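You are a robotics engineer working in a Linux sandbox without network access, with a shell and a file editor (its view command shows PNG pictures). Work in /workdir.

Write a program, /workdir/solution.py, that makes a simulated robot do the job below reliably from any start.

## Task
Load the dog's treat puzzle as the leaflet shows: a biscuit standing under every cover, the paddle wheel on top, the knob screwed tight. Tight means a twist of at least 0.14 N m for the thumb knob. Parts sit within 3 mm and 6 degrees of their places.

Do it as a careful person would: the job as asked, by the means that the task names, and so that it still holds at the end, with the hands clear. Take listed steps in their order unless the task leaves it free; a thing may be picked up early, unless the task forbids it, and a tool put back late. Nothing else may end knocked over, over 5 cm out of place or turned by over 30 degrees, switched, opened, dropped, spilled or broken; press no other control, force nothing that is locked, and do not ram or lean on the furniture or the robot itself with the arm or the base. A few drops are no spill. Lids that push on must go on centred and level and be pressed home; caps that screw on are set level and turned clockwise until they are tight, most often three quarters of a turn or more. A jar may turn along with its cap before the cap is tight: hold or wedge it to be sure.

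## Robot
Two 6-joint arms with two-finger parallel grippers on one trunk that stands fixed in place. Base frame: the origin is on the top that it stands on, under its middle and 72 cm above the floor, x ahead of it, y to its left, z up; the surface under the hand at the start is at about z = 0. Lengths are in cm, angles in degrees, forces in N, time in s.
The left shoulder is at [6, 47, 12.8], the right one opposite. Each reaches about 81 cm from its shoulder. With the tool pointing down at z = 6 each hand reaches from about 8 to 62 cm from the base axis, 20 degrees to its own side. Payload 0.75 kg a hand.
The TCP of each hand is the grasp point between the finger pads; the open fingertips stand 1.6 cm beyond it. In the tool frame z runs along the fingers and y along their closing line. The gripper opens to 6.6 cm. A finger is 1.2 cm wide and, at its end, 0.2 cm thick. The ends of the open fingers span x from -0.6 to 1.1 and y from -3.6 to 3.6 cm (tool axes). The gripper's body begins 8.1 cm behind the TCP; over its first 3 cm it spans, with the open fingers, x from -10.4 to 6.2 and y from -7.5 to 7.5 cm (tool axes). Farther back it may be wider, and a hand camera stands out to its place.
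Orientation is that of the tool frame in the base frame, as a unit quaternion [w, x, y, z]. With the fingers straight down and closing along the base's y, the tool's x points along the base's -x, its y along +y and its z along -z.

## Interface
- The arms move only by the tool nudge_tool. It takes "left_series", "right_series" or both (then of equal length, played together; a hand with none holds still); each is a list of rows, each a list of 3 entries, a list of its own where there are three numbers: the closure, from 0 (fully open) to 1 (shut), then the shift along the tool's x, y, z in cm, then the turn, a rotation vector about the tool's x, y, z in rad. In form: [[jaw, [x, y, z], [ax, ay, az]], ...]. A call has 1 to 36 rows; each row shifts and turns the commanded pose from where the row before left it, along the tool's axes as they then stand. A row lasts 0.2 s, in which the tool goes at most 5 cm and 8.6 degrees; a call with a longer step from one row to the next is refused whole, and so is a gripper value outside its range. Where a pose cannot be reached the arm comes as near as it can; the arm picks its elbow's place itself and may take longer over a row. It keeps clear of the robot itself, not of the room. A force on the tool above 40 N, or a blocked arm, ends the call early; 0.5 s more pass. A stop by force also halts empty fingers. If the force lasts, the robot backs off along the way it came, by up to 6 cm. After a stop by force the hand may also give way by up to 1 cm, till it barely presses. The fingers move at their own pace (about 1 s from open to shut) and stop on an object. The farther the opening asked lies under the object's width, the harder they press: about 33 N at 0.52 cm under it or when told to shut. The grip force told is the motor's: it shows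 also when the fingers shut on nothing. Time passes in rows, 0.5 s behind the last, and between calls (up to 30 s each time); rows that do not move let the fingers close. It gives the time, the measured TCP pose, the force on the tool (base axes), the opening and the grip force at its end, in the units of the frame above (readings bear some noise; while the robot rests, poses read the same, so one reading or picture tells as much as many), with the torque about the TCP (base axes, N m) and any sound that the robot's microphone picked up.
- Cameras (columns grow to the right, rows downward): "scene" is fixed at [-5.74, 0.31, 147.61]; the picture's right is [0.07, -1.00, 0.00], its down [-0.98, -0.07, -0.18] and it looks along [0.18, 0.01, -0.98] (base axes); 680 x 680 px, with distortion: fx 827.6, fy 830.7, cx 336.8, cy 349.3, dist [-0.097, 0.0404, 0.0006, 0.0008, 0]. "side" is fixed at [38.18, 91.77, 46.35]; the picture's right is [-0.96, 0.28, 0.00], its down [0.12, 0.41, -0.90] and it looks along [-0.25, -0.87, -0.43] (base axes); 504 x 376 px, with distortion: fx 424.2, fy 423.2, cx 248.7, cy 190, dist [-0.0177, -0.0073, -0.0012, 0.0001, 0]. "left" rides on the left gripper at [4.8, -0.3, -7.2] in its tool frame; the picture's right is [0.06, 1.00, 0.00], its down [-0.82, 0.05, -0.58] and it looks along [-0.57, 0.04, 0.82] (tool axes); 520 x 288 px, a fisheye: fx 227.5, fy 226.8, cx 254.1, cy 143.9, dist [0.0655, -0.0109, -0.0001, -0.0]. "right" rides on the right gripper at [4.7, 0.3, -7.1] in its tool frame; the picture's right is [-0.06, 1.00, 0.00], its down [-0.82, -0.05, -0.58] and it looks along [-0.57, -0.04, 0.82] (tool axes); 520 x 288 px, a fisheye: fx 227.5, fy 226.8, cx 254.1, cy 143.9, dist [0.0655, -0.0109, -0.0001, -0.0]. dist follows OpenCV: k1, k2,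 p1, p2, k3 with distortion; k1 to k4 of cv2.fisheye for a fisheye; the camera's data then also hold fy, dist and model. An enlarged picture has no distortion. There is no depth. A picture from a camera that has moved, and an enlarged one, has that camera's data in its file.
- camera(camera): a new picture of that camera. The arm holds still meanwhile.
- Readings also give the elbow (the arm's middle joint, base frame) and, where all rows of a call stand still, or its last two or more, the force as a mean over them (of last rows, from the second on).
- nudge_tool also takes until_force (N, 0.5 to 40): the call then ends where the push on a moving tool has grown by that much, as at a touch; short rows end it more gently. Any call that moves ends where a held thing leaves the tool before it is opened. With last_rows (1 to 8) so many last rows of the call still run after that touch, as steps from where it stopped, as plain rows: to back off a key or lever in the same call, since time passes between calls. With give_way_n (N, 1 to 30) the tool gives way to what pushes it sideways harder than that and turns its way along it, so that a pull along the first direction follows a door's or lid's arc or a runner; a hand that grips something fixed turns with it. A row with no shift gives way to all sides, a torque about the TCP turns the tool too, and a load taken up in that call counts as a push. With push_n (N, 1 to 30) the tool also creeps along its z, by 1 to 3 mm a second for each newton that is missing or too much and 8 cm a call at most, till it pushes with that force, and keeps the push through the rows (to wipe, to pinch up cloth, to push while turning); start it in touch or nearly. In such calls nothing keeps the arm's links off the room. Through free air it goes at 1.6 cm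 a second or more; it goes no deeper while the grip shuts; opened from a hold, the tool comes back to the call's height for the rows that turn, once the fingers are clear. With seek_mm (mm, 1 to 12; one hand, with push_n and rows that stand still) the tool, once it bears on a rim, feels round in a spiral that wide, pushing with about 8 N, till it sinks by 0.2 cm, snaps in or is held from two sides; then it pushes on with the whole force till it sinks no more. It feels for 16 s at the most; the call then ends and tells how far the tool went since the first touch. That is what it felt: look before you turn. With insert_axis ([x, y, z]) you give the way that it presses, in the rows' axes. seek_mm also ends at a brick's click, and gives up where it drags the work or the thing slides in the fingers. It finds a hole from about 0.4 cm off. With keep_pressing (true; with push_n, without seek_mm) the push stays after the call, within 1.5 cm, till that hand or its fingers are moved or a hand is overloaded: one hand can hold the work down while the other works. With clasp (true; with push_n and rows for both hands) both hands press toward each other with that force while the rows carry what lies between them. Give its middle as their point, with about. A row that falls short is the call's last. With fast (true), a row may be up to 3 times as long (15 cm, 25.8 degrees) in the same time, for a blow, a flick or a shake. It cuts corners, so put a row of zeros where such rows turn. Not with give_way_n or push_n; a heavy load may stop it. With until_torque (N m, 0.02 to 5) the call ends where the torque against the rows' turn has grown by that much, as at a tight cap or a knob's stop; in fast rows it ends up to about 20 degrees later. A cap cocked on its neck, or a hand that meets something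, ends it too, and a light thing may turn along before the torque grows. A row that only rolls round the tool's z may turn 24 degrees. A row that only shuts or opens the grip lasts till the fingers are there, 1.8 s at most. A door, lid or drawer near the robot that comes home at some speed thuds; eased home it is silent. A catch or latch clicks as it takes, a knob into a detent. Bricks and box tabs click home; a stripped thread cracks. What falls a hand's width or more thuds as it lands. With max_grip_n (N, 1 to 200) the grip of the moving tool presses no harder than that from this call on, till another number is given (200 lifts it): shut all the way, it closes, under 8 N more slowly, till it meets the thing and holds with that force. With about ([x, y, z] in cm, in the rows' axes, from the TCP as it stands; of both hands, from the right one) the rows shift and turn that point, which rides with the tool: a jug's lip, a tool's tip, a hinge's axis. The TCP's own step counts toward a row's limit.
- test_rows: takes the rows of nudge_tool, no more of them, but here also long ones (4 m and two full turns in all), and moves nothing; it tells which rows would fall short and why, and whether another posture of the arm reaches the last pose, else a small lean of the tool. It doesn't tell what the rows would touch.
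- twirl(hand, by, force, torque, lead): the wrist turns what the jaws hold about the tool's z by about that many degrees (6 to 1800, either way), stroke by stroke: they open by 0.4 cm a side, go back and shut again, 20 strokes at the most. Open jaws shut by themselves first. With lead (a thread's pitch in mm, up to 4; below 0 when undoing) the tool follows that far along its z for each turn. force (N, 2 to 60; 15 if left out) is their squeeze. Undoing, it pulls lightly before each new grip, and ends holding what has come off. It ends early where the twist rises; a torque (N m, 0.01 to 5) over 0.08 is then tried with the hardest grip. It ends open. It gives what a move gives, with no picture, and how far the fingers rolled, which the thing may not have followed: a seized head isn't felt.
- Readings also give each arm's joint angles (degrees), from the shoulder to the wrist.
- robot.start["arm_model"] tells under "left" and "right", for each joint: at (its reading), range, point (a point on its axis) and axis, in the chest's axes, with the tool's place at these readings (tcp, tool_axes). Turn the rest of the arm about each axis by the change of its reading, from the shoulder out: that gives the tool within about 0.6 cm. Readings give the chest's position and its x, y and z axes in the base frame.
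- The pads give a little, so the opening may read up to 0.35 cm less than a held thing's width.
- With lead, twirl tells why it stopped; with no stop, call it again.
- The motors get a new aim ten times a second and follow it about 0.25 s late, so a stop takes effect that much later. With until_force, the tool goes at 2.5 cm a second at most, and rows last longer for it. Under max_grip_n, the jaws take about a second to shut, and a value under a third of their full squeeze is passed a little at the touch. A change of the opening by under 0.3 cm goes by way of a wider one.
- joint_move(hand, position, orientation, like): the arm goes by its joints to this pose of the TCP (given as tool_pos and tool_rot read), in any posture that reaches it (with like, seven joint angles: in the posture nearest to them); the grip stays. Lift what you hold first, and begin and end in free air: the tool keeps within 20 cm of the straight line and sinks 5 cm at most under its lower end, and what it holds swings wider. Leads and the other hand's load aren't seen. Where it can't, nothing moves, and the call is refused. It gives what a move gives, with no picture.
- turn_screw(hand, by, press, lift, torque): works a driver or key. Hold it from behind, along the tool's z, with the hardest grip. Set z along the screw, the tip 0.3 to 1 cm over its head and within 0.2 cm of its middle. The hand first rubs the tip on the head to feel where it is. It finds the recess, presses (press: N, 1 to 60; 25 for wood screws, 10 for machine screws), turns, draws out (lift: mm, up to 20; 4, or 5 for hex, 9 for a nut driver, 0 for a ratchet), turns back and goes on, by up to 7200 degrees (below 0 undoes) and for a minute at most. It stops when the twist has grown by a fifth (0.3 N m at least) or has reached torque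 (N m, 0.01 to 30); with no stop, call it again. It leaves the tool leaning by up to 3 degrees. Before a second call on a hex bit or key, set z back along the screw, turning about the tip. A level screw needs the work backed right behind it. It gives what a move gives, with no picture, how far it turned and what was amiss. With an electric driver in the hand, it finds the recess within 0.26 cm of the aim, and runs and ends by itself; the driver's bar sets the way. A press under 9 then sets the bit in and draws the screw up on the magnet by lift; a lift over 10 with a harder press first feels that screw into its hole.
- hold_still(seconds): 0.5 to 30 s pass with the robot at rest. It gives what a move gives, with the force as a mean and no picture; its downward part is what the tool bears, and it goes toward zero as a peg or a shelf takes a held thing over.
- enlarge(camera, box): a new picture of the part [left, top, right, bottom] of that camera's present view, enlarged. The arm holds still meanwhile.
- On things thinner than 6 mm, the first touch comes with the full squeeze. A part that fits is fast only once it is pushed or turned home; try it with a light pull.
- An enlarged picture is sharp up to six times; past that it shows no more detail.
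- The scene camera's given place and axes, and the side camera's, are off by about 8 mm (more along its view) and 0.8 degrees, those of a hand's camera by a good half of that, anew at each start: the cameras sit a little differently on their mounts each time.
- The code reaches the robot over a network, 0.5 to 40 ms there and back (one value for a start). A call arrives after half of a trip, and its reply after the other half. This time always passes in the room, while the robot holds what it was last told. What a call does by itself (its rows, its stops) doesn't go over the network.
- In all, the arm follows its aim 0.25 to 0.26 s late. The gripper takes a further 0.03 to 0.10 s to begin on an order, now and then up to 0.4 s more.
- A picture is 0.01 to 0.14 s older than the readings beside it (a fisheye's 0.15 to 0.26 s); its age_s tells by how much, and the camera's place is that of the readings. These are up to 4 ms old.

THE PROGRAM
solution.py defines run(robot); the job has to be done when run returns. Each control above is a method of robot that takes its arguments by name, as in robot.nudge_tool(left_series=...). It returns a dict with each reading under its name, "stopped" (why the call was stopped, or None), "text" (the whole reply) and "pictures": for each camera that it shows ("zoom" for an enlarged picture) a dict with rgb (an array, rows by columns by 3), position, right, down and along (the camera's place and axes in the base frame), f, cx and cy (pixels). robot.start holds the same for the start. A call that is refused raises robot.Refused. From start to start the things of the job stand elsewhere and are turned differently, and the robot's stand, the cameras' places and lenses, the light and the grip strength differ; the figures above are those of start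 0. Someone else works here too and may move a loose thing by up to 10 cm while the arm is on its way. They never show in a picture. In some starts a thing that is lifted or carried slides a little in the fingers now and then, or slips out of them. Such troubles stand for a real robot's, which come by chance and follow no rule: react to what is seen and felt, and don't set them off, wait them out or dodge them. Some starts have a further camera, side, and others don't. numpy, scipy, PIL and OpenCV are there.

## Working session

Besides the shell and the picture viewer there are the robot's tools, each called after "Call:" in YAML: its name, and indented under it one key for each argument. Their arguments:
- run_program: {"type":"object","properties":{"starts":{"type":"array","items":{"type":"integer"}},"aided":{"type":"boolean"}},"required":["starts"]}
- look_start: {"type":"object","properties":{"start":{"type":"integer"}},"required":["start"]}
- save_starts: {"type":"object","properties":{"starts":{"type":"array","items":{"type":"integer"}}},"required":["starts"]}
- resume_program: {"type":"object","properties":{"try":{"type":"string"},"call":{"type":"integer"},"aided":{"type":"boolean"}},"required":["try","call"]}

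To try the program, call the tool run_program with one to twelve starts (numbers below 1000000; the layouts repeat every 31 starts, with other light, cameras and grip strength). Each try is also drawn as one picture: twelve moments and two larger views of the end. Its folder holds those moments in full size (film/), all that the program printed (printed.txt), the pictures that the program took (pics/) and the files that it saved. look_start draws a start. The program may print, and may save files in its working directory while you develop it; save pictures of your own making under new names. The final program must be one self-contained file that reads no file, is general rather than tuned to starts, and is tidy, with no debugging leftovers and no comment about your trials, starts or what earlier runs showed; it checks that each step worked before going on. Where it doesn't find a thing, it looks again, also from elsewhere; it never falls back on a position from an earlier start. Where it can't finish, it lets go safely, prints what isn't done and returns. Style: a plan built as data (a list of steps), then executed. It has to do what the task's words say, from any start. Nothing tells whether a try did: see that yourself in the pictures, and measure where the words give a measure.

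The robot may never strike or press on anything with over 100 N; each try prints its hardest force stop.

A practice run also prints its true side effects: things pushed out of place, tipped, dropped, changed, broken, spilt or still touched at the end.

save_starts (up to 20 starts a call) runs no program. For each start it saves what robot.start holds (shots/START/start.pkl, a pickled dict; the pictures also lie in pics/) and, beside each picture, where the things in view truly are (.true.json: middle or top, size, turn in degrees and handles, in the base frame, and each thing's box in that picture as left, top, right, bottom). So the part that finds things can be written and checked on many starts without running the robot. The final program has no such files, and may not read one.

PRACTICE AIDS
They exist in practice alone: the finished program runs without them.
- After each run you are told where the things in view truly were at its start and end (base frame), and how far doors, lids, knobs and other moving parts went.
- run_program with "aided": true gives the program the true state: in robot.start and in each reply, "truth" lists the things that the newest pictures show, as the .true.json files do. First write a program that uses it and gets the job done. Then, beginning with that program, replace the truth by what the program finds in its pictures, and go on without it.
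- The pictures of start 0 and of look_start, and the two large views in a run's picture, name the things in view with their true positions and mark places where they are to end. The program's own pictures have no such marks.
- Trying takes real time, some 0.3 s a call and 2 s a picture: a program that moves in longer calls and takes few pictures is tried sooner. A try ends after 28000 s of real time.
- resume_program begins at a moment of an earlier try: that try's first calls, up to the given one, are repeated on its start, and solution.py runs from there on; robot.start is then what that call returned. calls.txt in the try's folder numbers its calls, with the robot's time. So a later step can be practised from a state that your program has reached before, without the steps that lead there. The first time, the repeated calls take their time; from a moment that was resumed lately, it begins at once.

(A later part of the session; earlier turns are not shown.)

View /workdir/m.png

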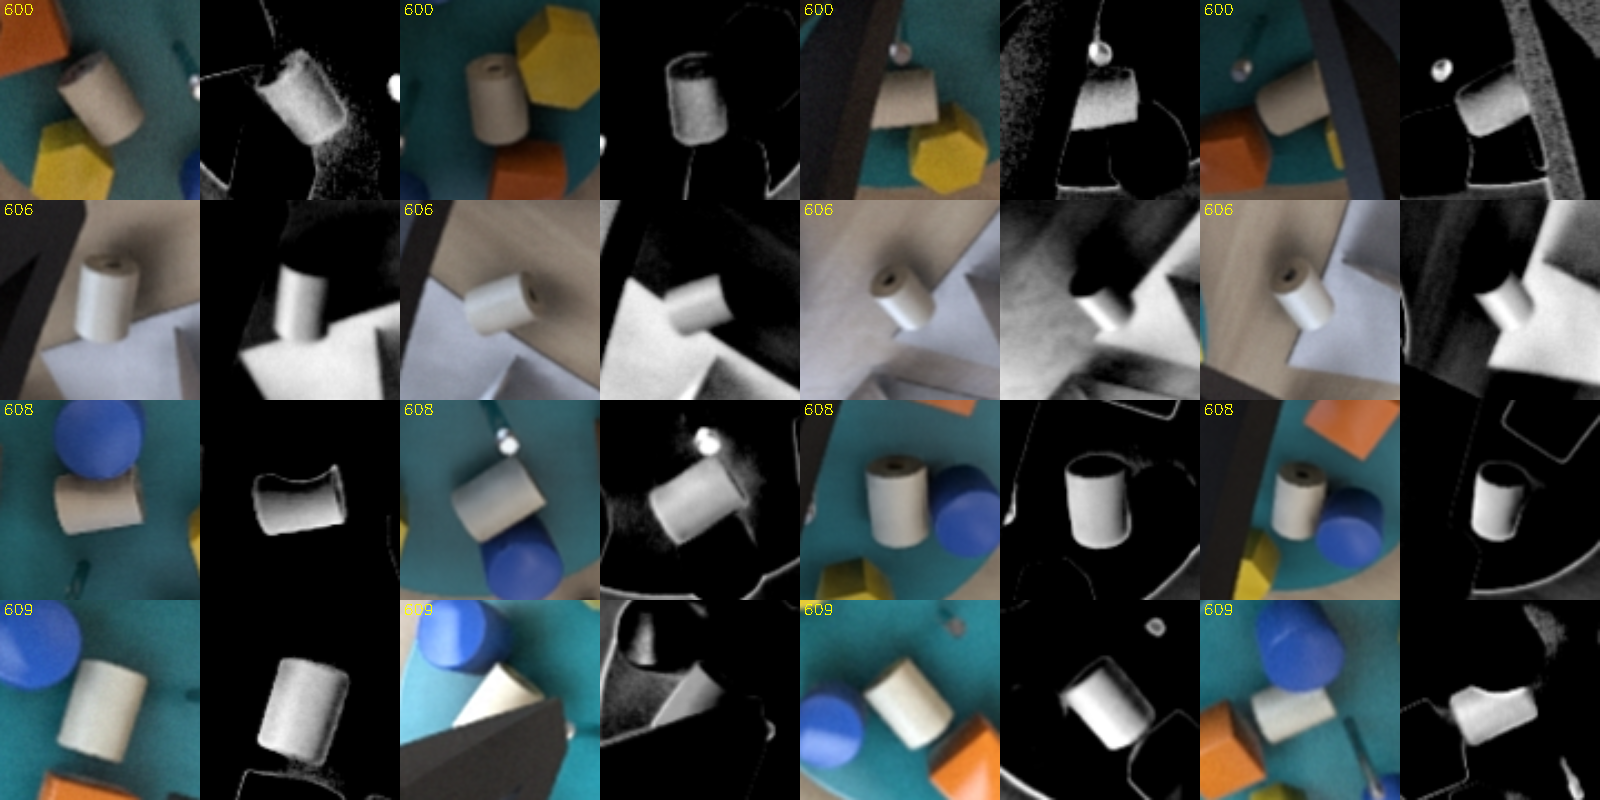

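```bash
cd /workdir; md5sum solution.py dev/final_v1.txt; ls dev | head -80; wc -l dev/p*.py; cat dev/build.sh
```

```text
ad697f0581ae88ee9e78708a7e2f6fcd  solution.py
ad697f0581ae88ee9e78708a7e2f6fcd  dev/final_v1.txt
audit.py
base0.py
build.sh
cal0.pkl
cal3.pkl
cal4.pkl
cal6.pkl
cam0.py
ed.py
exp_drop.py
final_v1.txt
kin0.py
lab.py
mk_mount.py
mk_sur.py
mock.py
p0_dev.py
p1_geom.py
p2_kin.py
p3_vision.py
p4_parts.py
p5_arm.py
p6_find.py
p7_plan.py
p8_job.py
replay.py
room.py
setb.py
shape.py
sur
t_aim.py
t_bisc.py
t_board.py
t_cal.py
t_cal2.py
t_design.py
t_det.py
t_finger.py
t_ins.py
t_kin.py
t_kin2.py
t_mount.py
t_plan.py
t_reach.py
t_reach2.py
t_reach3.py
t_refit.py
t_shape.py
t_shape2.py
t_sit.py
t_sur.py
tl.py
v.py
wide.py
x_knob.py
x_knob2.py
x_reach.py
   15 dev/p0_dev.py
  100 dev/p1_geom.py
   50 dev/p2_kin.py
  227 dev/p3_vision.py
   82 dev/p4_parts.py
  204 dev/p5_arm.py
  253 dev/p6_find.py
  139 dev/p7_plan.py
  569 dev/p8_job.py
 1639 total
#!/bin/bash
cd /workdir
if [ "$1" = final ]; then cat dev/p[1-9]_*.py | grep -v '#DEV' > solution.py; else cat dev/p[0-9]_*.py > solution.py; fi
python3 -m py_compile solution.py
```

```bash
cd /workdir; cat dev/p1_geom.py dev/p3_vision.py dev/p4_parts.py
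```

```text
"""Loads the dog's treat puzzle: biscuits, covers, hub, paddle wheel and thumb knob.

The hands' cameras find the board and the parts by fitting models to their edges. The steps are listed in PLAN at
the end of the file. Lengths are in cm, angles in degrees, and poses are 4 x 4 matrices in the robot's base frame.
"""
from collections import namedtuple
from contextlib import suppress
from dataclasses import dataclass

import cv2
import numpy as np
from scipy.ndimage import gaussian_filter1d, map_coordinates
from scipy.optimize import least_squares, linear_sum_assignment
from scipy.spatial.transform import Rotation

# ---------------------------------------------------------------- geometry

UP = np.array([0.0, 0.0, 1.0])
DOWN = np.diag([-1.0, 1.0, -1.0])


def spin(rotvec):
    return cv2.Rodrigues(np.asarray(rotvec, float))[0]


def turn(axis, degrees):
    return spin(np.eye(3)["xyz".index(axis)] * np.radians(degrees))


def rotvec(matrix):
    return Rotation.from_matrix(matrix).as_rotvec()


def frame(position=(0, 0, 0), axes=None):
    pose = np.eye(4)
    pose[:3, 3] = position
    if axes is not None:
        pose[:3, :3] = axes
    return pose


def inverse(pose):
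    return frame(-pose[:3, :3].T @ pose[:3, 3], pose[:3, :3].T)


def apply(pose, points):
    return np.asarray(points, float) @ pose[:3, :3].T + pose[:3, 3]


def shifted(pose, offset):
    return frame(pose[:3, 3] + offset, pose[:3, :3])


def twisted(pose, twist):
    """The pose moved by a shift and a turn, both in its own axes."""
    return pose @ frame(twist[:3], spin(twist[3:]))


def twist_to(pose, other):
    step = inverse(pose) @ other
    return np.r_[step[:3, 3], rotvec(step[:3, :3])]


def yaw_of(pose):
    return np.degrees(np.arctan2(pose[1, 0], pose[0, 0]))


def tilt_of(pose):
    return np.degrees(np.arccos(np.clip(pose[2, 2], -1, 1)))


def wrap(degrees, period=360.0):
    return (degrees + period / 2) % period - period / 2


def unit(vectors):
    return vectors / (np.linalg.norm(vectors, axis=-1, keepdims=True) + 1e-12)


def belief(shift, degrees, axes=np.eye(3)):
    """The information matrix of a pose that is known to so many cm and degrees.

    These count along outer axes, in which the pose's own are given."""
    sigma = np.r_[np.ones(3) * shift, np.radians(np.ones(3) * degrees)]
    root = np.kron(np.eye(2), axes) / sigma[:, None]
    return root.T @ root


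def ring(sides, half_width, z):
    """Corners of a regular polygon with a flat towards x; no sides is a circle."""
    count = sides or 40
    angles = (np.arange(count) + 0.5) * 2 * np.pi / count
    radius = half_width / np.cos(np.pi / count)
    return np.c_[radius * np.cos(angles), radius * np.sin(angles), np.full(count, z)]


def prism(sides, half_width, bottom, top, bevel=0.0, foot_bevel=0.0, drop=None):
    """Corners of an upright prism; the bevel at its top reaches down by drop."""
    return np.vstack([ring(sides, half_width - foot_bevel, bottom), ring(sides, half_width, bottom + foot_bevel),
                      ring(sides, half_width, top - (drop or bevel)), ring(sides, half_width - bevel, top)])


# ---------------------------------------------------------------- pictures

# Colours as log(red / green) and log(blue / green), relative to the table's wood; gloss turns red and orange pink.
HUES = {"teal": [(-0.95, 0.22)], "red": [(0.94, 0.14), (0.42, 0.3)], "orange": [(0.46, -0.49), (0.42, -0.1)],
        "yellow": [(0.02, -0.89)], "blue": [(-0.51, 0.72)], "tan": [(0.2, -0.36)], "core": [(0.42, 0.14)]}
WOOD = (0.13, -0.16, 4.84)


def ramp(values, low, high):
    return np.clip((values - low) / (high - low), 0, 1)


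def hue_likeness(a, b, hue):
    strength = np.hypot(*hue)
    depth = (a * hue[0] + b * hue[1]) / strength ** 2
    across = np.abs(a * hue[1] - b * hue[0]) / strength
    return ramp(depth, 0.22, 0.7) * ramp(-across / (0.1 + 0.25 * strength * np.maximum(depth, 0.3)), -1.6, -0.8)


class Picture:
    """A camera picture with its lens and the camera's pose; points are in the camera's axes."""

    def __init__(self, raw, wood=WOOD):
        self.rgb = raw["rgb"].astype(np.float32)
        self.focal = np.array([raw["f"], raw.get("fy", raw["f"])])
        self.centre = np.array([raw["cx"], raw["cy"]])
        self.fisheye = np.array(raw["dist"], float) if raw.get("model") == "fisheye" else None
        self.wood = np.array(wood)
        self.camera = np.eye(4)
        self.size = np.array(self.rgb.shape[1::-1])
        self.blocked = np.zeros(self.rgb.shape[:2], np.uint8)

    def pixels(self, points):
        side, depth = points[..., :2], points[..., 2:]
        if self.fisheye is None:
            return side / np.maximum(depth, 1e-3) * self.focal + self.centre
        radius = np.linalg.norm(side, axis=-1, keepdims=True) + 1e-9
        angle = np.minimum(np.arctan2(radius, depth), 1.5)
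        bent = angle * np.polyval(np.r_[self.fisheye[::-1], 1], angle ** 2)
        return side * bent / radius * self.focal + self.centre

    def rays(self, pixels):
        side = (np.asarray(pixels, float) - self.centre) / self.focal
        if self.fisheye is None:
            return unit(np.concatenate([side, np.ones_like(side[..., :1])], -1))
        bent = np.linalg.norm(side, axis=-1, keepdims=True) + 1e-9
        angle = bent
        for _ in range(6):
            angle = bent / np.polyval(np.r_[self.fisheye[::-1], 1], angle ** 2)
        return np.concatenate([side / bent * np.sin(angle), np.cos(angle)], -1)

    def colours(self, pixels):
        at = [pixels[..., 1], pixels[..., 0]]
        return np.stack([map_coordinates(self.rgb[..., c], at, order=1, mode="nearest") for c in range(3)], -1)

    def inside(self, pixels, border=2):
        return np.all((pixels >= border) & (pixels <= self.size - 1 - border), -1)

    def free(self, pixels, mask=None):
        """Which pixels lie in the picture and are not hidden."""
        at = np.clip(np.rint(pixels), 0, self.size - 1).astype(int)
        return self.inside(pixels) & ((self.blocked if mask is None else mask)[at[..., 1], at[..., 0]] == 0)

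    def paint(self, mask, corners, margin=0.0):
        """Mark the outline of a convex body in a mask, wider by a margin in cm."""
        corners = corners[corners[:, 2] > 0.5]
        if len(corners) < 3:
            return
        points, _ = along(outline(corners), 0.3)
        polygon = np.clip(np.rint(self.pixels(points)), -4000, 4000).astype(np.int32)
        cv2.fillPoly(mask, [polygon], 1)
        if margin:
            width = 2 * margin * self.focal[0] / np.linalg.norm(corners, axis=1).mean()
            cv2.polylines(mask, [polygon], True, 1, int(max(2, round(width))))

    def tones(self, rgb):
        """Hue (two values) and log brightness, relative to the wood."""
        log = np.log(rgb + 4)
        return (log[..., 0] - log[..., 1] - self.wood[0], log[..., 2] - log[..., 1] - self.wood[1],
                log.mean(-1) - self.wood[2])

    def likeness(self, colour, rgb):
        """How much each pixel looks like a named colour, from 0 to 1."""
        a, b, light = self.tones(rgb)
        if colour == "cream":
            return ramp(a, -0.55, -0.25) * ramp(-b, -0.5, -0.3)
        if colour == "ivory":
            return ramp(b - a + 0.35 * light, 0, 1) * self.likeness("cream", rgb)
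        if colour == "black":
            return ramp(-light, 0.15, 0.6) * ramp(b - a, 0.05, 0.28) * ramp(a, -0.6, -0.4) * ramp(-b, -0.62, -0.48)
        if colour == "dark":
            return ramp(-light, -0.4, 1.6)
        if colour == "glossy":
            return np.maximum(ramp(-light, 0.3, 1.2), ramp(b - a, 0.3, 0.55))
        if colour == "steel":
            return ramp(a, -0.65, -0.3)
        return np.max([hue_likeness(a, b, hue) for hue in HUES[colour]], axis=0)


def outline(corners):
    """The corners of a convex body that form its silhouette, in order."""
    flat = corners[:, :2] / np.maximum(corners[:, 2:], 0.3)
    return corners[cv2.convexHull((flat * 1000).astype(np.float32), returnPoints=False)[:, 0]]


def along(loop, step):
    """Evenly spaced points on a closed polygon and the direction at each."""
    edges = np.roll(loop, -1, 0) - loop
    lengths = np.linalg.norm(edges, axis=1) + 1e-9
    ends = np.cumsum(lengths)
    count = int(np.clip(ends[-1] / step, 16, 400))
    at = (np.arange(count) + 0.5) * ends[-1] / count
    index = np.minimum(np.searchsorted(ends, at), len(loop) - 1)
    ahead = edges[index] / lengths[index, None]
    return loop[index] + ahead * (at - ends[index] + lengths[index])[:, None], ahead


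# ---------------------------------------------------------------- fitting models to edges

# A convex body or, with a facing direction, a flat mark. A colour that begins
# with "-" surrounds the piece instead of filling it; "any" takes every edge.
# What lies under the floor, a height in the room, is sunk in a hole.
Piece = namedtuple("Piece", "corners colour weight facing floor", defaults=(1.0, None, -np.inf))
Fit = namedtuple("Fit", "pose seen share information")
NUDGES = [twisted(np.eye(4), 1e-4 * axis) for axis in np.eye(6)]


def edge_samples(picture, pieces, pose):
    """The visible outline points of a model: position, pixel, outward normal, piece."""
    hidden = picture.blocked.copy()
    placed = [apply(pose, piece.corners) for piece in pieces]
    nearness = [np.linalg.norm(corners.mean(0)) + 1e3 * (np.ptp(piece.corners[:, 0]) > 20) - 4 * (piece.facing is not None)
                for piece, corners in zip(pieces, placed)]
    heights = [-round(piece.corners[:, 2].max() + 0.3 * (piece.facing is not None), 1) for piece in pieces]
    samples = []
    for index in sorted(range(len(pieces)), key=lambda i: (heights[i], nearness[i])):
        piece, corners = pieces[index], placed[index]
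        middle = corners.mean(0)
        if corners[:, 2].max() < 1 or (piece.facing is not None and (pose[:3, :3] @ piece.facing) @ unit(middle) > -0.25):
            continue
        if piece.colour:
            points, ahead = along(outline(corners), np.linalg.norm(middle) * 2.5 / (picture.focal[0] * 227) ** 0.5)
            pixels = picture.pixels(points)
            tangent = unit(picture.pixels(points + 0.01 * ahead) - pixels)
            normal = np.c_[tangent[:, 1], -tangent[:, 0]]
            keep = picture.free(pixels, hidden) & (points[:, 2] > 1) & (apply(picture.camera, points)[:, 2] > piece.floor)
            if keep.any():
                samples.append((points[keep], pixels[keep], normal[keep], piece))
        if piece.facing is None:
            picture.paint(hidden, corners, 0.08)
    return samples


def find_edges(picture, pixels, normal, colour, reach):
    """Along each normal, the offset of the edge where the colour ends, and its clearness.

    Gloss and shade wash colours out, so within a short reach an edge of any sort counts too."""
    soft = 1.0 if picture.fisheye is not None else 1.4
    offsets = np.arange(-reach - 3 * soft, reach + 3 * soft + 0.1, 0.5)
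    line = pixels[:, None] + offsets[None, :, None] * normal[:, None]
    tangent = np.c_[-normal[:, 1], normal[:, 0]][:, None]
    rgb = sum(picture.colours(line + k * soft * tangent) for k in (-1, 0, 1)) / 3
    drop = np.linalg.norm(gaussian_filter1d(np.log(rgb + 8), 2 * soft, axis=1, order=1, mode="nearest"), axis=2) * 10 * soft
    if colour != "any":
        like = picture.likeness(colour.lstrip("-"), rgb) * (-1 if colour[0] == "-" else 1)
        fading = -gaussian_filter1d(like, 2.4 * soft, axis=1, order=1, mode="nearest") * 6 * soft
        drop = fading + 0.25 * ramp(drop, 0.15, 0.5) * (reach < 4 * soft)
    usable = picture.free(line) & (np.abs(offsets) <= reach)
    best = np.argmax(drop * usable * np.exp(-0.5 * (offsets / (0.8 * reach)) ** 2), 1)
    rows = np.arange(len(best))
    slope = np.linalg.norm(gaussian_filter1d(rgb, 1.4, axis=1, order=1, mode="nearest"), axis=2)
    near = np.abs(offsets - offsets[best][:, None]) <= 1.5 * soft
    peak = np.clip(np.argmax(slope * near, 1), 1, len(offsets) - 2)
    before, top, after = slope[rows, peak - 1], slope[rows, peak], slope[rows, peak + 1]
    true_peak = (top >= before) & (top >= after)
    fine = offsets[peak] + 0.25 * np.clip((before - after) / np.minimum(before - 2 * top + after, -1e-6), -1, 1)
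    clear = ramp(drop[rows, best] * usable[rows, best], 0.1, 0.4) * np.where(true_peak, 1, 0.4)
    return np.where(true_peak, fine, offsets[best]), clear


class Matches:
    """A model's outline points, paired with edges that lie within so many pixels in one picture."""

    def __init__(self, picture, pieces, pose, width):
        self.picture, self.width = picture, width
        local = inverse(picture.camera) @ pose
        columns = [(np.zeros((0, 3)), np.zeros((0, 2)), np.zeros((0, 2)), [], [])]
        for points, pixels, normal, piece in edge_samples(picture, pieces, local):
            offset, clear = find_edges(picture, pixels, normal, piece.colour, width)
            columns.append((apply(inverse(local), points), pixels + offset[:, None] * normal, normal, clear,
                            np.full(len(clear), piece.weight)))
        self.points, self.found, self.normal, self.clear, self.trust = map(np.concatenate, zip(*columns))

    def misfit(self, pose):
        """How far each point lies from its edge, in widths."""
        pixels = self.picture.pixels(apply(inverse(self.picture.camera) @ pose, self.points))
        return np.sum((pixels - self.found) * self.normal, 1) / self.width


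def fit_model(pictures, pieces, guess, prior, reach):
    """A model's pose from its edges, which are sought within reach cm of a guess with this information matrix."""
    pose = guess
    for progress in np.linspace(0, 1, 5):
        views = []
        for picture in pictures:
            fine = 2.0 if picture.fisheye is not None else 3.0
            coarse = max(reach * picture.focal[0] / np.linalg.norm(picture.camera[:3, 3] - guess[:3, 3]), fine + 1)
            views.append(Matches(picture, pieces, pose, coarse * (fine / coarse) ** progress))
        clear, trust = np.concatenate([view.clear for view in views]), np.concatenate([view.trust for view in views])
        if len(clear) < 8:
            return Fit(guess, 0, 0.0, prior)

        def misfit(candidate):
            return np.concatenate([view.misfit(candidate) for view in views])

        error = misfit(pose)
        jacobian = np.array([(misfit(pose @ nudge) - error) / 1e-4 for nudge in NUDGES]).T
        for shrink in (0.7, 0.4, 0.25):
            weight = trust * clear / (1 + (error / shrink) ** 2) ** 2 / 0.6 ** 2
            information = jacobian.T @ (jacobian * weight[:, None]) + prior
            pose = twisted(pose, np.linalg.solve(information, prior @ twist_to(pose, guess) - jacobian.T @ (weight * error)))
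            error = misfit(pose)
    good = (np.abs(error) < 0.5) & (clear > 0.3)
    LOG(None, "fit", pictures=pictures, pieces=pieces, guess=guess, prior=prior, reach=reach, fit=Fit(pose, int(good.sum()), float(np.average(good, weights=trust)), information))  #DEV
    return Fit(pose, int(good.sum()), float(np.average(good, weights=trust)), information)


# ---------------------------------------------------------------- the puzzle's parts

# Every part has its origin in the middle of its foot and its axis along z.
DECK, SPIGOT_TOP, POST_TOP = 2.0, 3.135, 8.5
BOARD_RADIUS, WELL_CIRCLE = 12.435, 8.4
WELL_SIDES = (0, 4, 6, 0, 4, 6)
WELLS = [turn("z", 60 * k) @ [WELL_CIRCLE, 0, 0] for k in range(6)]
BOARD = [Piece(prism(0, BOARD_RADIUS, 0, DECK, 0.3), "teal"), Piece(prism(0, 0.405, 7.55, POST_TOP, 0.11, drop=0.3), "steel")]
POST_TIP = Piece(ring(0, 0.303, POST_TOP), "any", 2.0, UP)
for well, sides in zip(WELLS, WELL_SIDES):
    BOARD += [Piece(prism(sides, 1.6, DECK, SPIGOT_TOP, 0.07) + well, "cream"),
              Piece(ring(0, 1.127, SPIGOT_TOP) + well, "dark", facing=UP)]


@dataclass(eq=False)
class Kind:
    name: str
    colour: str
    pieces: list
    radius: float  # of the circle round its body
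    height: float
    width: float  # between the fingers
    pinch: float  # the height at which the fingers take it
    period: int  # it looks the same after this turn; 0 for any turn


def cover(name, colour, sides, radius):
    return Kind(name, colour, [Piece(prism(sides, 1.96, 0, 3.45, 0.1), colour)], radius, 3.5, 4.0, 1.85, sides and 360 // sides)


def blade(degrees):
    flat = np.vstack([ring(24, 1.52, 0) + [8.42, 0, 0], [[1.3, 0.885, 0], [1.3, -0.885, 0]]])
    return np.vstack([flat + 0.08 * UP, flat + 0.51 * UP]) @ turn("z", degrees).T


BISCUIT = Kind("biscuit", "tan", [Piece(prism(0, 0.955, 0, 2.6, 0.155, 0.155), "tan"), Piece(ring(0, 0.49, 2.6), "core", facing=UP),
                                  Piece(ring(0, 0.49, 0), "core", facing=-UP)], 0.95, 2.6, 1.9, 2.0, 0)
COVERS = {0: cover("round cover", "blue", 0, 2.0), 4: cover("square cover", "orange", 4, 2.8),
          6: cover("hexagonal cover", "yellow", 6, 2.3)}
HUB = Kind("spinner hub", "ivory", [Piece(prism(0, 1.497, 0, 3.9, 0.05, 0.07), "any"), Piece(ring(0, 1.496, 3.86), "any", facing=UP),
                                    Piece(ring(0, 0.442, 3.79), "dark", facing=UP)], 1.5, 3.9, 3.0, 2.2, 0)
BOSS = [Piece(prism(0, 1.84, 0, 1.57), "red"), Piece(ring(0, 1.839, 1.57), "any", facing=UP), Piece(ring(0, 0.553, 1.57), "any", facing=UP)]
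BLADES = [Piece(blade(degrees), "red") for degrees in (90, 210, 330)]
WHEEL = Kind("paddle wheel", "red", BOSS + BLADES, 1.85, 1.6, 3.7, 1.2, 120)
LOBES = np.vstack([prism(12, 0.58, 0.3, 1.9, 0.3) + turn("z", 30 + 60 * k) @ [1.29, 0, 0] for k in range(6)])
KNOB = Kind("thumb knob", "black", [Piece(LOBES, "black")], 1.87, 1.9, 3.65, 1.1, 60)
RODS = (BISCUIT, HUB)
KIT = [BISCUIT] * 6 + list(COVERS.values()) * 2 + [HUB, WHEEL, KNOB]


@dataclass(eq=False)
class Place:
    """A part's pose on the board, and the height of what it has to pass on its way down."""
    kind: Kind
    pose: np.ndarray
    threshold: float

    def rise(self):
        """How far above its place the part hangs clear."""
        return self.threshold - self.pose[2, 3] + 0.8


WELL_PLACES = [Place(BISCUIT, frame(well + DECK * UP), SPIGOT_TOP) for well in WELLS]
COVER_PLACES = [Place(COVERS[sides], frame(well + DECK * UP), DECK + BISCUIT.height) for well, sides in zip(WELLS, WELL_SIDES)]
HUB_PLACE = Place(HUB, frame(DECK * UP), POST_TOP)
WHEEL_PLACE = Place(WHEEL, frame((DECK + HUB.height) * UP), POST_TOP)
# The knob is set on the tip of the post; screwed tight, it lies on the wheel.
KNOB_PLACE = Place(KNOB, frame((POST_TOP - 0.3) * UP), POST_TOP)
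KNOB_HOME = DECK + HUB.height + WHEEL.height
PLACES = WELL_PLACES + COVER_PLACES + [HUB_PLACE, WHEEL_PLACE, KNOB_PLACE]

FINGER_TIP = [(x, y, 1.41) for x in (-0.08, 0.896) for y in (-0.07, 0.083)]
FINGER_END = FINGER_TIP + [(x, y, -2.0) for x in (-1.173, 1.55) for y in (0.195, 1.647)]
FINGER = FINGER_TIP + [(x, y, -3.6) for x in (-1.7, 1.86) for y in (0.3, 2.4)]
FINGER_ROOT = [(x, y, z) for x in (-2.0, 2.1) for y in (0.3, 3.6) for z in (-3.7, -6.9)]


def both_fingers(corners, gap):
    """A finger's corners on either side, in the tool's axes."""
    return [(np.array(corners) + [0, gap / 2, 0]) * [1, side, 1] for side in (1, -1)]
```

```bash
cd /workdir; cat dev/p6_find.py dev/p7_plan.py
```

```text
# ---------------------------------------------------------------- finding things

CELL = 0.4
TABLE = np.dstack(np.meshgrid(np.arange(-4, 56, CELL), np.arange(-56, 56, CELL), [0.0], indexing="ij"))
TRUNK = (-1, 0)
# Upright cylinders (x, y, radius, height): the robot's own trunk and the feet of its arms.
ROBOT_BODY = [(0, 0, 5.5, 5), (*TRUNK, 3.5, 80), (6, 47, 10.5, 8.7), (6, -47, 10.5, 8.7), (6, 47, 6, 18), (6, -47, 6, 18)]


class Thing:
    """A part of the puzzle and where it was last seen; if it fills a place, also its seat: its pose on the board."""

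    def __init__(self, kind, pose):
        self.kind, self.pose = kind, pose
        self.place = self.seat = None

    def middle(self):
        return apply(self.pose, UP * self.kind.height / 2)

    def cylinders(self):
        """Upright cylinders (x, y, radius, height) that cover it."""
        kind, pose = self.kind, self.pose
        if tilt_of(pose) > 45:
            return [(x, y, kind.radius, z + kind.radius) for x, y, z in apply(pose, np.outer([0.25, 0.75], UP * kind.height))]
        blades = [turn("z", angle) @ [reach, 0, 0.5] for angle in (90, 210, 330) for reach in (3.2, 5, 6.7, 8.4) if kind is WHEEL]
        return [(*pose[:2, 3], kind.radius, pose[2, 3] + kind.height)] + [(*apply(pose, b)[:2], 1.3, apply(pose, b)[2]) for b in blades]


def seen_at(picture, points):
    """The colours at points of the room, and which of them are in view."""
    local = apply(inverse(picture.camera), points)
    pixels = picture.pixels(local)
    return picture.colours(pixels), picture.free(pixels) & (local[..., 2] > 1)


def nearest_views(pictures, point):
    """The few pictures that show a point from nearest by."""
    showing_it = [picture for picture in pictures if seen_at(picture, point[None])[1][0]]
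    return sorted(showing_it, key=lambda picture: np.linalg.norm(picture.camera[:3, 3] - point))[:4]


def disc(inner, outer):
    """A filter for the mean over a ring of table cells."""
    count = int(outer / CELL) + 1
    radius = np.hypot(*np.mgrid[-count:count + 1, -count:count + 1]) * CELL
    inside = (radius >= inner) & (radius <= outer)
    return inside / inside.sum()


def mean_over(cells, inner, outer):
    return cv2.filter2D(cells.astype(float), -1, disc(inner, outer), borderType=cv2.BORDER_CONSTANT)


def wood_of(pictures):
    """The table's colour as a camera shows it."""
    samples = []
    for picture in pictures:
        rgb, shown = seen_at(picture, TABLE[20:120:3, 20:-20:3])
        a, b, light = picture.tones(rgb)
        samples.append(np.stack([a, b, light], -1)[shown & (np.abs(a) < 0.3) & (np.abs(b) < 0.3)] + picture.wood)
    return np.median(np.vstack(samples), axis=0)


def bare_table(pictures):
    """Which table cells have been seen to be plain wood."""
    votes = np.zeros(TABLE.shape[:2])
    for picture in pictures:
        rgb, shown = seen_at(picture, TABLE)
        a, b, _ = picture.tones(rgb)
        steep = unit(picture.camera[:3, 3] - TABLE)[..., 2] > 0.55
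        votes += shown * steep * np.where((np.abs(a + b) < 0.15) & (a - b > -0.15) & (a - b < 0.3), 1, -0.7)
    return votes > 0


def find_board(picture, pieces=BOARD):
    """The board's pose in a picture that shows a good part of it, with nothing known beforehand."""
    rgb, shown = seen_at(picture, TABLE + DECK * UP)
    teal = (2 * picture.likeness("teal", rgb) - 1) * shown
    score = mean_over(teal, 0, BOARD_RADIUS - 0.4) - 0.4 * mean_over(teal, BOARD_RADIUS + 0.6, BOARD_RADIUS + 3.5)
    score *= TABLE[..., 0] < 48
    if score.max() < 0.45:
        return Fit(np.eye(4), 0, 0.0, None)
    middle = TABLE[np.unravel_index(np.argmax(score), score.shape)]
    rims = np.vstack([ring(8, 1.3, SPIGOT_TOP) + well for well in WELLS])
    guesses = [frame(middle + [x, y, 0], turn("z", yaw)) for yaw in range(0, 60, 3) for x in (-1, 0, 1) for y in (-1, 0, 1)]
    rgb, shown = seen_at(picture, np.array([apply(guess, rims) for guess in guesses]))
    guess = guesses[np.argmax(np.sum(picture.likeness("cream", rgb) * shown, 1))]
    fits = [fit_model([picture], pieces, guess @ frame(axes=turn("z", yaw)), belief(2, 4), 1.2) for yaw in (0, 60, 120)]
    return max(fits, key=lambda fit: fit.share)


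def calibrate(arms, views):
    """Fit the arms' errors to views (arm, picture, fit) of the board; gives its pose and each view's misfit."""
    clearest = max((fit for _, _, fit in views), key=lambda fit: fit.seen * fit.share ** 4).pose
    sights = []
    for arm, picture, fit in views:
        flip = frame(axes=turn("z", 180 * round(wrap(yaw_of(fit.pose) - yaw_of(clearest)) / 180)))
        covariance = 2 * np.linalg.inv(fit.information) + np.linalg.inv(belief(0.04, 0.1))
        sights.append((arm, picture.joints, inverse(picture.camera) @ fit.pose, flip, np.linalg.cholesky(np.linalg.inv(covariance)).T))

    def misfits(values):
        for arm, errors in zip(arms, values[3:].reshape(2, -1)):
            arm.adjust(ERROR_MEAN + ERROR_SPREAD * errors)
        board = frame([values[0], values[1], 0], turn("z", values[2]))
        return board, np.array([weight @ twist_to(seen, inverse(arm.tool(joints) @ arm.mount) @ board @ flip)
                                for arm, joints, seen, flip, weight in sights])

    values = np.r_[clearest[:2, 3], yaw_of(clearest), np.zeros(2 * len(ERROR_MEAN))]
    for scale in (30, 3):
        values = least_squares(lambda v: np.r_[misfits(v)[1].ravel(), v[3:]], values, loss="cauchy", f_scale=scale, max_nfev=15).x
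    board, errors = misfits(values)
    return board, np.sqrt(np.mean(errors ** 2, 1))


def lying(kind, foot, yaw):
    """The pose of a rod on its side, with its middle over a point."""
    return frame(foot, turn("z", yaw)) @ frame([-kind.height / 2, 0, kind.width / 2], turn("y", 90))


def postures(kind, foot):
    """The ways in which a part may rest with its middle over a point: lists of poses at all turns."""
    yaws = np.arange(0, kind.period or 1, 5)
    ways = [[frame(foot, turn("z", yaw)) for yaw in yaws]]
    if kind in RODS:
        ways.append([lying(kind, foot, yaw) for yaw in range(0, 180, 10)])
    return ways


def fit_resting(pictures, kind, guess, reach):
    """A part's pose on the table or on something low; only one that is propped up has a free lean."""
    leaning = 5 if 3 < tilt_of(guess) < 87 else 0.3
    slack = 0.5 if kind is BISCUIT else 0.25
    turning = 15 if kind.period or tilt_of(guess) > 45 else 0.1
    return fit_model(pictures, kind.pieces, guess, belief([1, 1, slack], [leaning, leaning, turning], guess[:3, :3]), reach)


def patches(picture, kind, level, radius):
    """How much each table cell, raised to a level, looks like the middle of such a part, and which cells are in view."""
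    rgb, shown = seen_at(picture, TABLE + level * UP)
    like = picture.likeness(kind.colour, rgb) * shown
    if kind is not HUB:
        return mean_over(like, 0, radius) - mean_over(like, radius + 1, radius + 2), shown
    # The table's sheen is as pale as the hub in the shade, so the hub is told by being paler than what is round it.
    sheen = cv2.medianBlur((255 * like).astype(np.uint8), 25) / 255
    like = ramp(like - np.minimum(sheen, 0.25), 0.04, 0.2)
    return mean_over(like, 0.5, radius) - 1.5 * mean_over(like, radius + 0.6, radius + 2), shown


def patch_map(pictures, kind, level):
    """The patches of a part's colour as all pictures show them, how much each picture tells of each cell, and a patch's radius."""
    radius = kind.width / 2 + (kind is WHEEL)
    scores, weights = [], []
    for picture in pictures:
        score, shown = patches(picture, kind, level, radius)
        steepness = unit(picture.camera[:3, 3] - TABLE - level * UP)[..., 2]
        scores.append(score)
        weights.append(ramp(steepness, 0.4, 0.9) ** 2 * (mean_over(shown, 0, radius + 0.4) > 0.9))
    weights = np.array(weights)
    return np.sum(scores * weights, 0) / (weights.sum(0) + 0.2), weights, radius


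def hues_within(picture, kind, poses):
    """For each pose of a part, how much the points just within it show its colour, and which of them are in view."""
    inner = np.vstack([0.9 * piece.corners[::3] + 0.1 * piece.corners.mean(0) for piece in kind.pieces])
    rgb, shown = seen_at(picture, np.array([apply(pose, inner) for pose in poses]))
    return picture.likeness(kind.colour, rgb), shown


def sightings(pictures, kind, ground, allowed, wanted):
    """Fits of a kind of part wherever the pictures show a patch of its colour in the allowed cells, the best first."""
    score, weights, radius = patch_map(pictures, kind, ground + {HUB: HUB.height, WHEEL: 0.6}.get(kind, kind.height / 2))
    score *= allowed
    fits = []
    for _ in range(wanted + 12):
        cell = np.unravel_index(np.argmax(score), score.shape)
        if score[cell] < 0.15:
            break
        order = np.argsort(-weights[:, cell[0], cell[1]])
        views = [pictures[i] for i in order[:3] if weights[i][cell] > 0.15 * weights[order[0]][cell]]
        tries = []
        for poses in postures(kind, TABLE[cell] + ground * UP):
            fill = sum(np.sum(np.multiply(*hues_within(view, kind, poses)), 1) for view in views)
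            tries.append(fit_resting(views, kind, poses[np.argmax(fill)], 0.8))
        fits.append(max(tries, key=lambda fit: fit.share))
        score *= np.linalg.norm(TABLE - TABLE[cell], axis=-1) > 1.8 * radius
        if sum(fit.share > 0.7 for fit in fits) >= wanted:
            break
    return sorted((fit for fit in fits if fit.seen > 20), key=lambda fit: -fit.share)[:wanted]


def fit_propped(views, kind, middle):
    """A part's pose near a point, leaning any way: the poses that lie best on its colour are varied ever more finely."""
    random, centring = np.random.default_rng(0), frame(-UP * kind.height / 2)
    yaw, lean, roll = random.uniform(0, [360, 90 if kind in RODS else 35, 360], (2500, 3)).T
    poses = frames(middle + random.normal(0, 0.8, (len(yaw), 3)), turns("z", yaw) @ turns("y", lean) @ turns("z", roll))
    for spread in np.geomspace(0.6, 0.08, 8):
        fill = 0
        for view in views:
            like, shown = hues_within(view, kind, poses @ centring)
            fill += np.sum((ramp(like, 0.04, 0.2 if kind is HUB else 0.6) - 0.6) * shown, 1)
        best = poses[np.argsort(-fill)[:30]]
        shifts, swings = random.normal(0, spread, (2, 600, 3))
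        poses = np.vstack([best, np.repeat(best, 20, 0) @ frames(shifts, Rotation.from_rotvec(0.3 * swings).as_matrix())])
    return max((fit_model(views, kind.pieces, pose @ centring, belief(1, 10), 0.5) for pose in best[:30:6]), key=lambda fit: fit.share)


def fallen_sightings(pictures, kind, allowed):
    """Fits of a part that may have come to rest on top of other things or against them."""
    levels = np.arange(1, 9, 1.5)
    scores = allowed * np.array([patch_map(pictures, kind, level)[0] for level in levels])
    fits = []
    while scores.max() > 0.1 and len(fits) < 8 and all(fit.share < 0.8 for fit in fits):
        level, row, column = np.unravel_index(np.argmax(scores), scores.shape)
        middle = TABLE[row, column] + levels[level] * UP
        fits.append(fit_propped(nearest_views(pictures, middle), kind, middle))
        scores *= np.linalg.norm(TABLE - TABLE[row, column], axis=-1) > kind.width
    return [fit for fit in fits if fit.seen > 20 and -0.6 < fit.pose[2, 3] < POST_TOP + 0.5]


def without(cells, cylinders, margin=0.0):
    for x, y, radius, _ in cylinders:
        cells = cells & (np.hypot(TABLE[..., 0] - x, TABLE[..., 1] - y) > radius + margin)
    return cells


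def loose_parts(pictures, board, seated, astray):
    """The rest of the kit, on the table or else on the board's deck; the most striking colours come first.

    The kinds that have gone astray are also sought in every other pose, unless they are plainly seen to rest flat."""
    on_board = np.linalg.norm(TABLE - board[:3, 3], axis=-1) < BOARD_RADIUS
    room = without(TABLE[..., 0] < 53, ROBOT_BODY, 0.3)
    free = without(room, [cylinder for thing in seated for cylinder in thing.cylinders()], 0.3)
    deck = without(on_board, [(*apply(board, well)[:2], 1.6, SPIGOT_TOP) for well in WELLS])
    things, doubtful = [], {kind: [] for kind in astray}
    for ground, area in ((0, ~on_board), (DECK, deck)):
        for kind in (WHEEL, *COVERS.values(), KNOB, HUB, BISCUIT):
            wanted = KIT.count(kind) - sum(thing.kind is kind for thing in seated + things)
            for fit in sightings(pictures, kind, ground, free & area, wanted) if wanted else []:
                if fit.share > (0.8 if kind in astray else 0.55):
                    things.append(Thing(kind, fit.pose))
                    LOG(None, "found", name=kind.name, fit=fit)  #DEV
                    free = without(free, things[-1].cylinders(), 0.5)
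                elif kind in astray:
                    doubtful[kind].append(fit)
    for kind, fits in doubtful.items():
        kin = [thing for thing in seated + things if thing.kind is kind]
        if len(kin) < KIT.count(kind):
            fits += fallen_sightings(pictures, kind, without(room, [cylinder for thing in kin for cylinder in thing.cylinders()], 1.0))
            LOG(None, "note", fallen=kind.name, fits=[(f.pose[:3, 3].round(1).tolist(), round(tilt_of(f.pose)), round(f.share, 2), f.seen) for f in fits])  #DEV
            things += [Thing(kind, fit.pose) for fit in sorted(fits, key=lambda fit: fit.share)[-1:] if fit.share > 0.55]
    return things


# ---------------------------------------------------------------- choosing grips and ways

PAD = np.array([0.4, 0.0, 1.0])
TRAVEL_HEIGHT = 15.0
CLEARANCE = 0.7
# The hand keeps before the leaflets, which lean back, and off the wall on the right.
FRONT, FRONT_SLOPE, RIGHT_WALL = 47.0, 0.3, -57.5
GRIPPER_BODY = np.array([(x, y, z) for x in (-2.5, 0, 2.5) for y in np.linspace(-7.5, 7.5, 7) for z in (-7.5, -11)]
                        + [(x, y, -15) for x in (-7, 0, 3) for y in (-3, 3)]
                        + [(x, y, z) for x, z in ((-5, -8.1), (-7.7, -8.1), (-10.4, -8.1), (-10.4, -11), (4.5, -7.3), (6.5, -6), (7.8, -8))
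                           for y in (-2.4, 0, 2.4)])
FINGER_POINTS = np.array([(x, y, z) for z, low, high, thick in ((1.5, -0.15, 0.95, 0.15), (0.3, -0.5, 1.15, 0.6), (-1, -0.9, 1.4, 1.2),
                                                                (-2.3, -1.3, 1.6, 1.8), (-3.7, -2, 2.1, 3.4), (-5.5, -2, 2.1, 3.6))
                          for x in (low, high) for y in (0.1, thick)])
TILTS = np.array([0, 8, -8, 16, -16, 24, -24, 32, -32, 40, -40, 45, -45, 50, -50, 58, -58, 90, -90])


def grip_of(kind, tilt):
    """A part's pose in the tool's axes, with the tool leaning by tilt about the fingers' closing line."""
    axes = (turn("y", -tilt) @ DOWN).T
    return frame(PAD * [kind is not KNOB, 1, 1] - axes[:, 2] * kind.pinch, axes @ turn("z", -90))


def end_for_end(kind, pose):
    return pose @ frame(UP * kind.height, DOWN)


def likenesses(kind, pose):
    """The pose of a part at every turn at which it looks the same."""
    poses = pose @ frames(np.zeros(3), turns("z", np.arange(0, 360, kind.period or 15)))
    return np.vstack([poses, end_for_end(kind, poses)]) if kind in RODS and tilt_of(pose) > 45 else poses


def tool_poses(kind, pose, grip):
    """Every pose of the tool at which it holds a part so, the part being at this pose."""
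    return likenesses(kind, pose) @ inverse(grip)


def beyond(values, limit, scale):
    return (np.maximum(values - limit, 0) / scale) ** 2


def posture_cost(arm, joints):
    """How ill the arm's postures suit: near a joint's end, stretched out, at the trunk, or with the elbow at the wall."""
    waist, shoulder, elbow, roll, pitch, _ = np.moveaxis(joints, -1, 0)
    waist, shoulder = np.radians(waist), np.radians(shoulder)
    corner = arm.shoulder[1, 3] + np.sin(waist) * (32.5 * np.sin(shoulder) - 2 * np.cos(shoulder)) - 3.5 * np.abs(np.cos(waist))
    wrist = UPPER_ARM * np.sin(shoulder + np.radians(CROOK)) + FOREARM * np.sin(shoulder + np.radians(elbow))
    trunk = np.array(TRUNK) - arm.shoulder[:2, 3]
    ahead, beside = trunk[0] * np.cos(waist) + trunk[1] * np.sin(waist), trunk[0] * np.sin(waist) - trunk[1] * np.cos(waist)
    cost = (beyond(-elbow, -55, 20) + beyond(elbow, 152, 3) + beyond(-pitch, -35, 15) + beyond(np.abs(roll), 30, 40) + beyond(pitch, 112, 12)
            + beyond(-corner, -RIGHT_WALL - 4, 1.0) + beyond(-np.hypot(beside, np.maximum(ahead - wrist, 0)), -10, 1.0))
    return np.where(np.all((joints > JOINT_RANGE[0]) & (joints < JOINT_RANGE[1]), -1), cost, np.inf)


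def crowding(poses, gap, cylinders):
    """How close the gripper comes to the table, the room and the things that stand about."""
    shape = np.vstack(both_fingers(FINGER_POINTS, gap) + [GRIPPER_BODY])
    margin = np.where(shape[:, 2] > -3, 0.4, 1.3)
    x, y, z = np.moveaxis(poses[:, :3, :3] @ shape.T + poses[:, :3, 3:], 1, 0)
    front = np.maximum(FRONT, poses[:, 0, 3:] + 2.5)
    cost = (2 * beyond(0.75 * margin - z, 0, 0.6 * margin).max(1) + beyond(x - FRONT_SLOPE * z, front - 2, 1.5).max(1)
            + beyond(-y, -RIGHT_WALL - 2.5, 1.0).max(1))
    for cx, cy, radius, height in cylinders:
        near = np.hypot(poses[:, 0, 3] - cx, poses[:, 1, 3] - cy) < radius + 16
        clearance = np.maximum(np.hypot(x[near] - cx, y[near] - cy) - radius, z[near] - height)
        cost[near] += 2 * beyond(margin - clearance, 0, margin).max(1)
    return cost


def lookout(poses, rise, place=None):
    """Tool poses raised for a look at the work; the post's tip is only seen past a held part from a little to the side."""
    aside = 2.6 if place and place.threshold == POST_TOP else 0.0
    return frames(poses[..., :3, 3] + rise * UP - aside * unit(poses[..., :3, 0] * [1, 1, 0]), poses[..., :3, :3])


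def pose_cost(arm, kind, poses, cylinders, place=None):
    """The cost of working at each of these tool poses, coming down on it from above."""
    rise = max(3.5, place.rise() if place else 0)
    joints, above, aside = arm.joints_for(np.array([poses, lookout(poses, rise), lookout(poses, rise, place)]))
    cost = np.max([posture_cost(arm, joints), posture_cost(arm, above), 0.5 * posture_cost(arm, aside)], 0) + (joints[:, 5] / 300) ** 2
    # The fingers close along a level line wherever a part's round body leaves that choice.
    cost[(np.abs(poses[:, 2, 1]) > (0.6 if kind.period else 0.12)) | (poses[:, 2, 2] > -0.45)] = np.inf
    for shunned in arm.shunned:
        cost += 30 * np.exp(-np.sum((joints - shunned) ** 2, 1) / 12 ** 2)
    possible = cost < 50
    cost[possible] += crowding(poses[possible], kind.width + 2 * CLEARANCE, cylinders)
    # The camera should look down on the work.
    steepness = -(poses[:, :3, :3] @ arm.mount[:3, 2])[:, 2]
    return cost + beyond(-steepness, -0.8, 0.6)


def best_pose(arm, kind, pose, grip, cylinders, place=None):
    poses = tool_poses(kind, pose, grip)
    return poses[np.argmin(pose_cost(arm, kind, poses, cylinders, place))]


def grip_costs(arms, kind, pose, cylinders, place=None):
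    """The least cost, for each arm and tilt, of holding a part that is at this pose."""
    poses = np.array([tool_poses(kind, pose, grip_of(kind, tilt)) for tilt in TILTS])
    costs = np.array([pose_cost(arm, kind, np.vstack(poses), cylinders, place) for arm in arms])
    costs = costs.reshape(len(arms), len(TILTS), -1).min(2) + 0.5 * ((TILTS - 4) / 40) ** 2
    if place and kind is not BISCUIT:
        # A close fit is best seen and made with an upright hand.
        costs += (TILTS / 20) ** 2
    if place is KNOB_PLACE:
        costs[:, TILTS != 0] = np.inf
    return np.minimum(costs, 200)


def overhead(arm, pose, height=TRAVEL_HEIGHT):
    """Joint angles for the tool over a pose at some height, or as near to that as the arm and the wall allow."""
    raised = shifted(pose, UP * max(0, height - pose[2, 3]))
    outward = unit((raised[:3, 3] - HAND * raised[:3, 2] - arm.shoulder[:3, 3]) * [1, 1, 0])
    steps = np.arange(0, 14, 0.5)
    joints = arm.joints_for(np.array([shifted(raised, step * outward) for step in steps]), reach=59.8)
    joints = np.clip(joints, JOINT_RANGE[0] + 0.1, JOINT_RANGE[1] - 0.1)
    return joints[np.argmin(posture_cost(arm, joints) + 0.4 * steps)]


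def nearest(poses, pose):
    return poses[np.argmin(np.linalg.norm((poses - pose)[:, :3, :3], axis=(1, 2)))]


def route(arm, pose):
    """Waypoints from where the tool is to a pose: up, across above everything, and down.

    Shoulder and elbow arrive from above, where friction keeps them from sagging."""
    here, goal = arm.tool(), arm.joints_for(pose, reach=60.4)
    before = np.maximum(goal - RUN_UP * [0, 1, 1, 0, 0, 0], JOINT_RANGE[0])
    if np.linalg.norm((pose - here)[:2, 3]) < 3.5 and np.linalg.norm(twist_to(here, pose)[3:]) < 0.2:
        return [before, goal]
    first, last = overhead(arm, here), overhead(arm, pose)
    across = [overhead(arm, arm.tool(joints)) for joints in np.linspace(first, last, 7)[1:-1]]
    low = [arm.joints_for(shifted(end, UP * np.clip(TRAVEL_HEIGHT - end[2, 3], 0, 3.5)), reach=60.4) for end in (here, pose)]
    low[1][1:3] = np.minimum(low[1], before)[1:3]
    return [*np.clip([low[0], first, *across, last, low[1]], JOINT_RANGE[0], JOINT_RANGE[1] - 1), goal]
```

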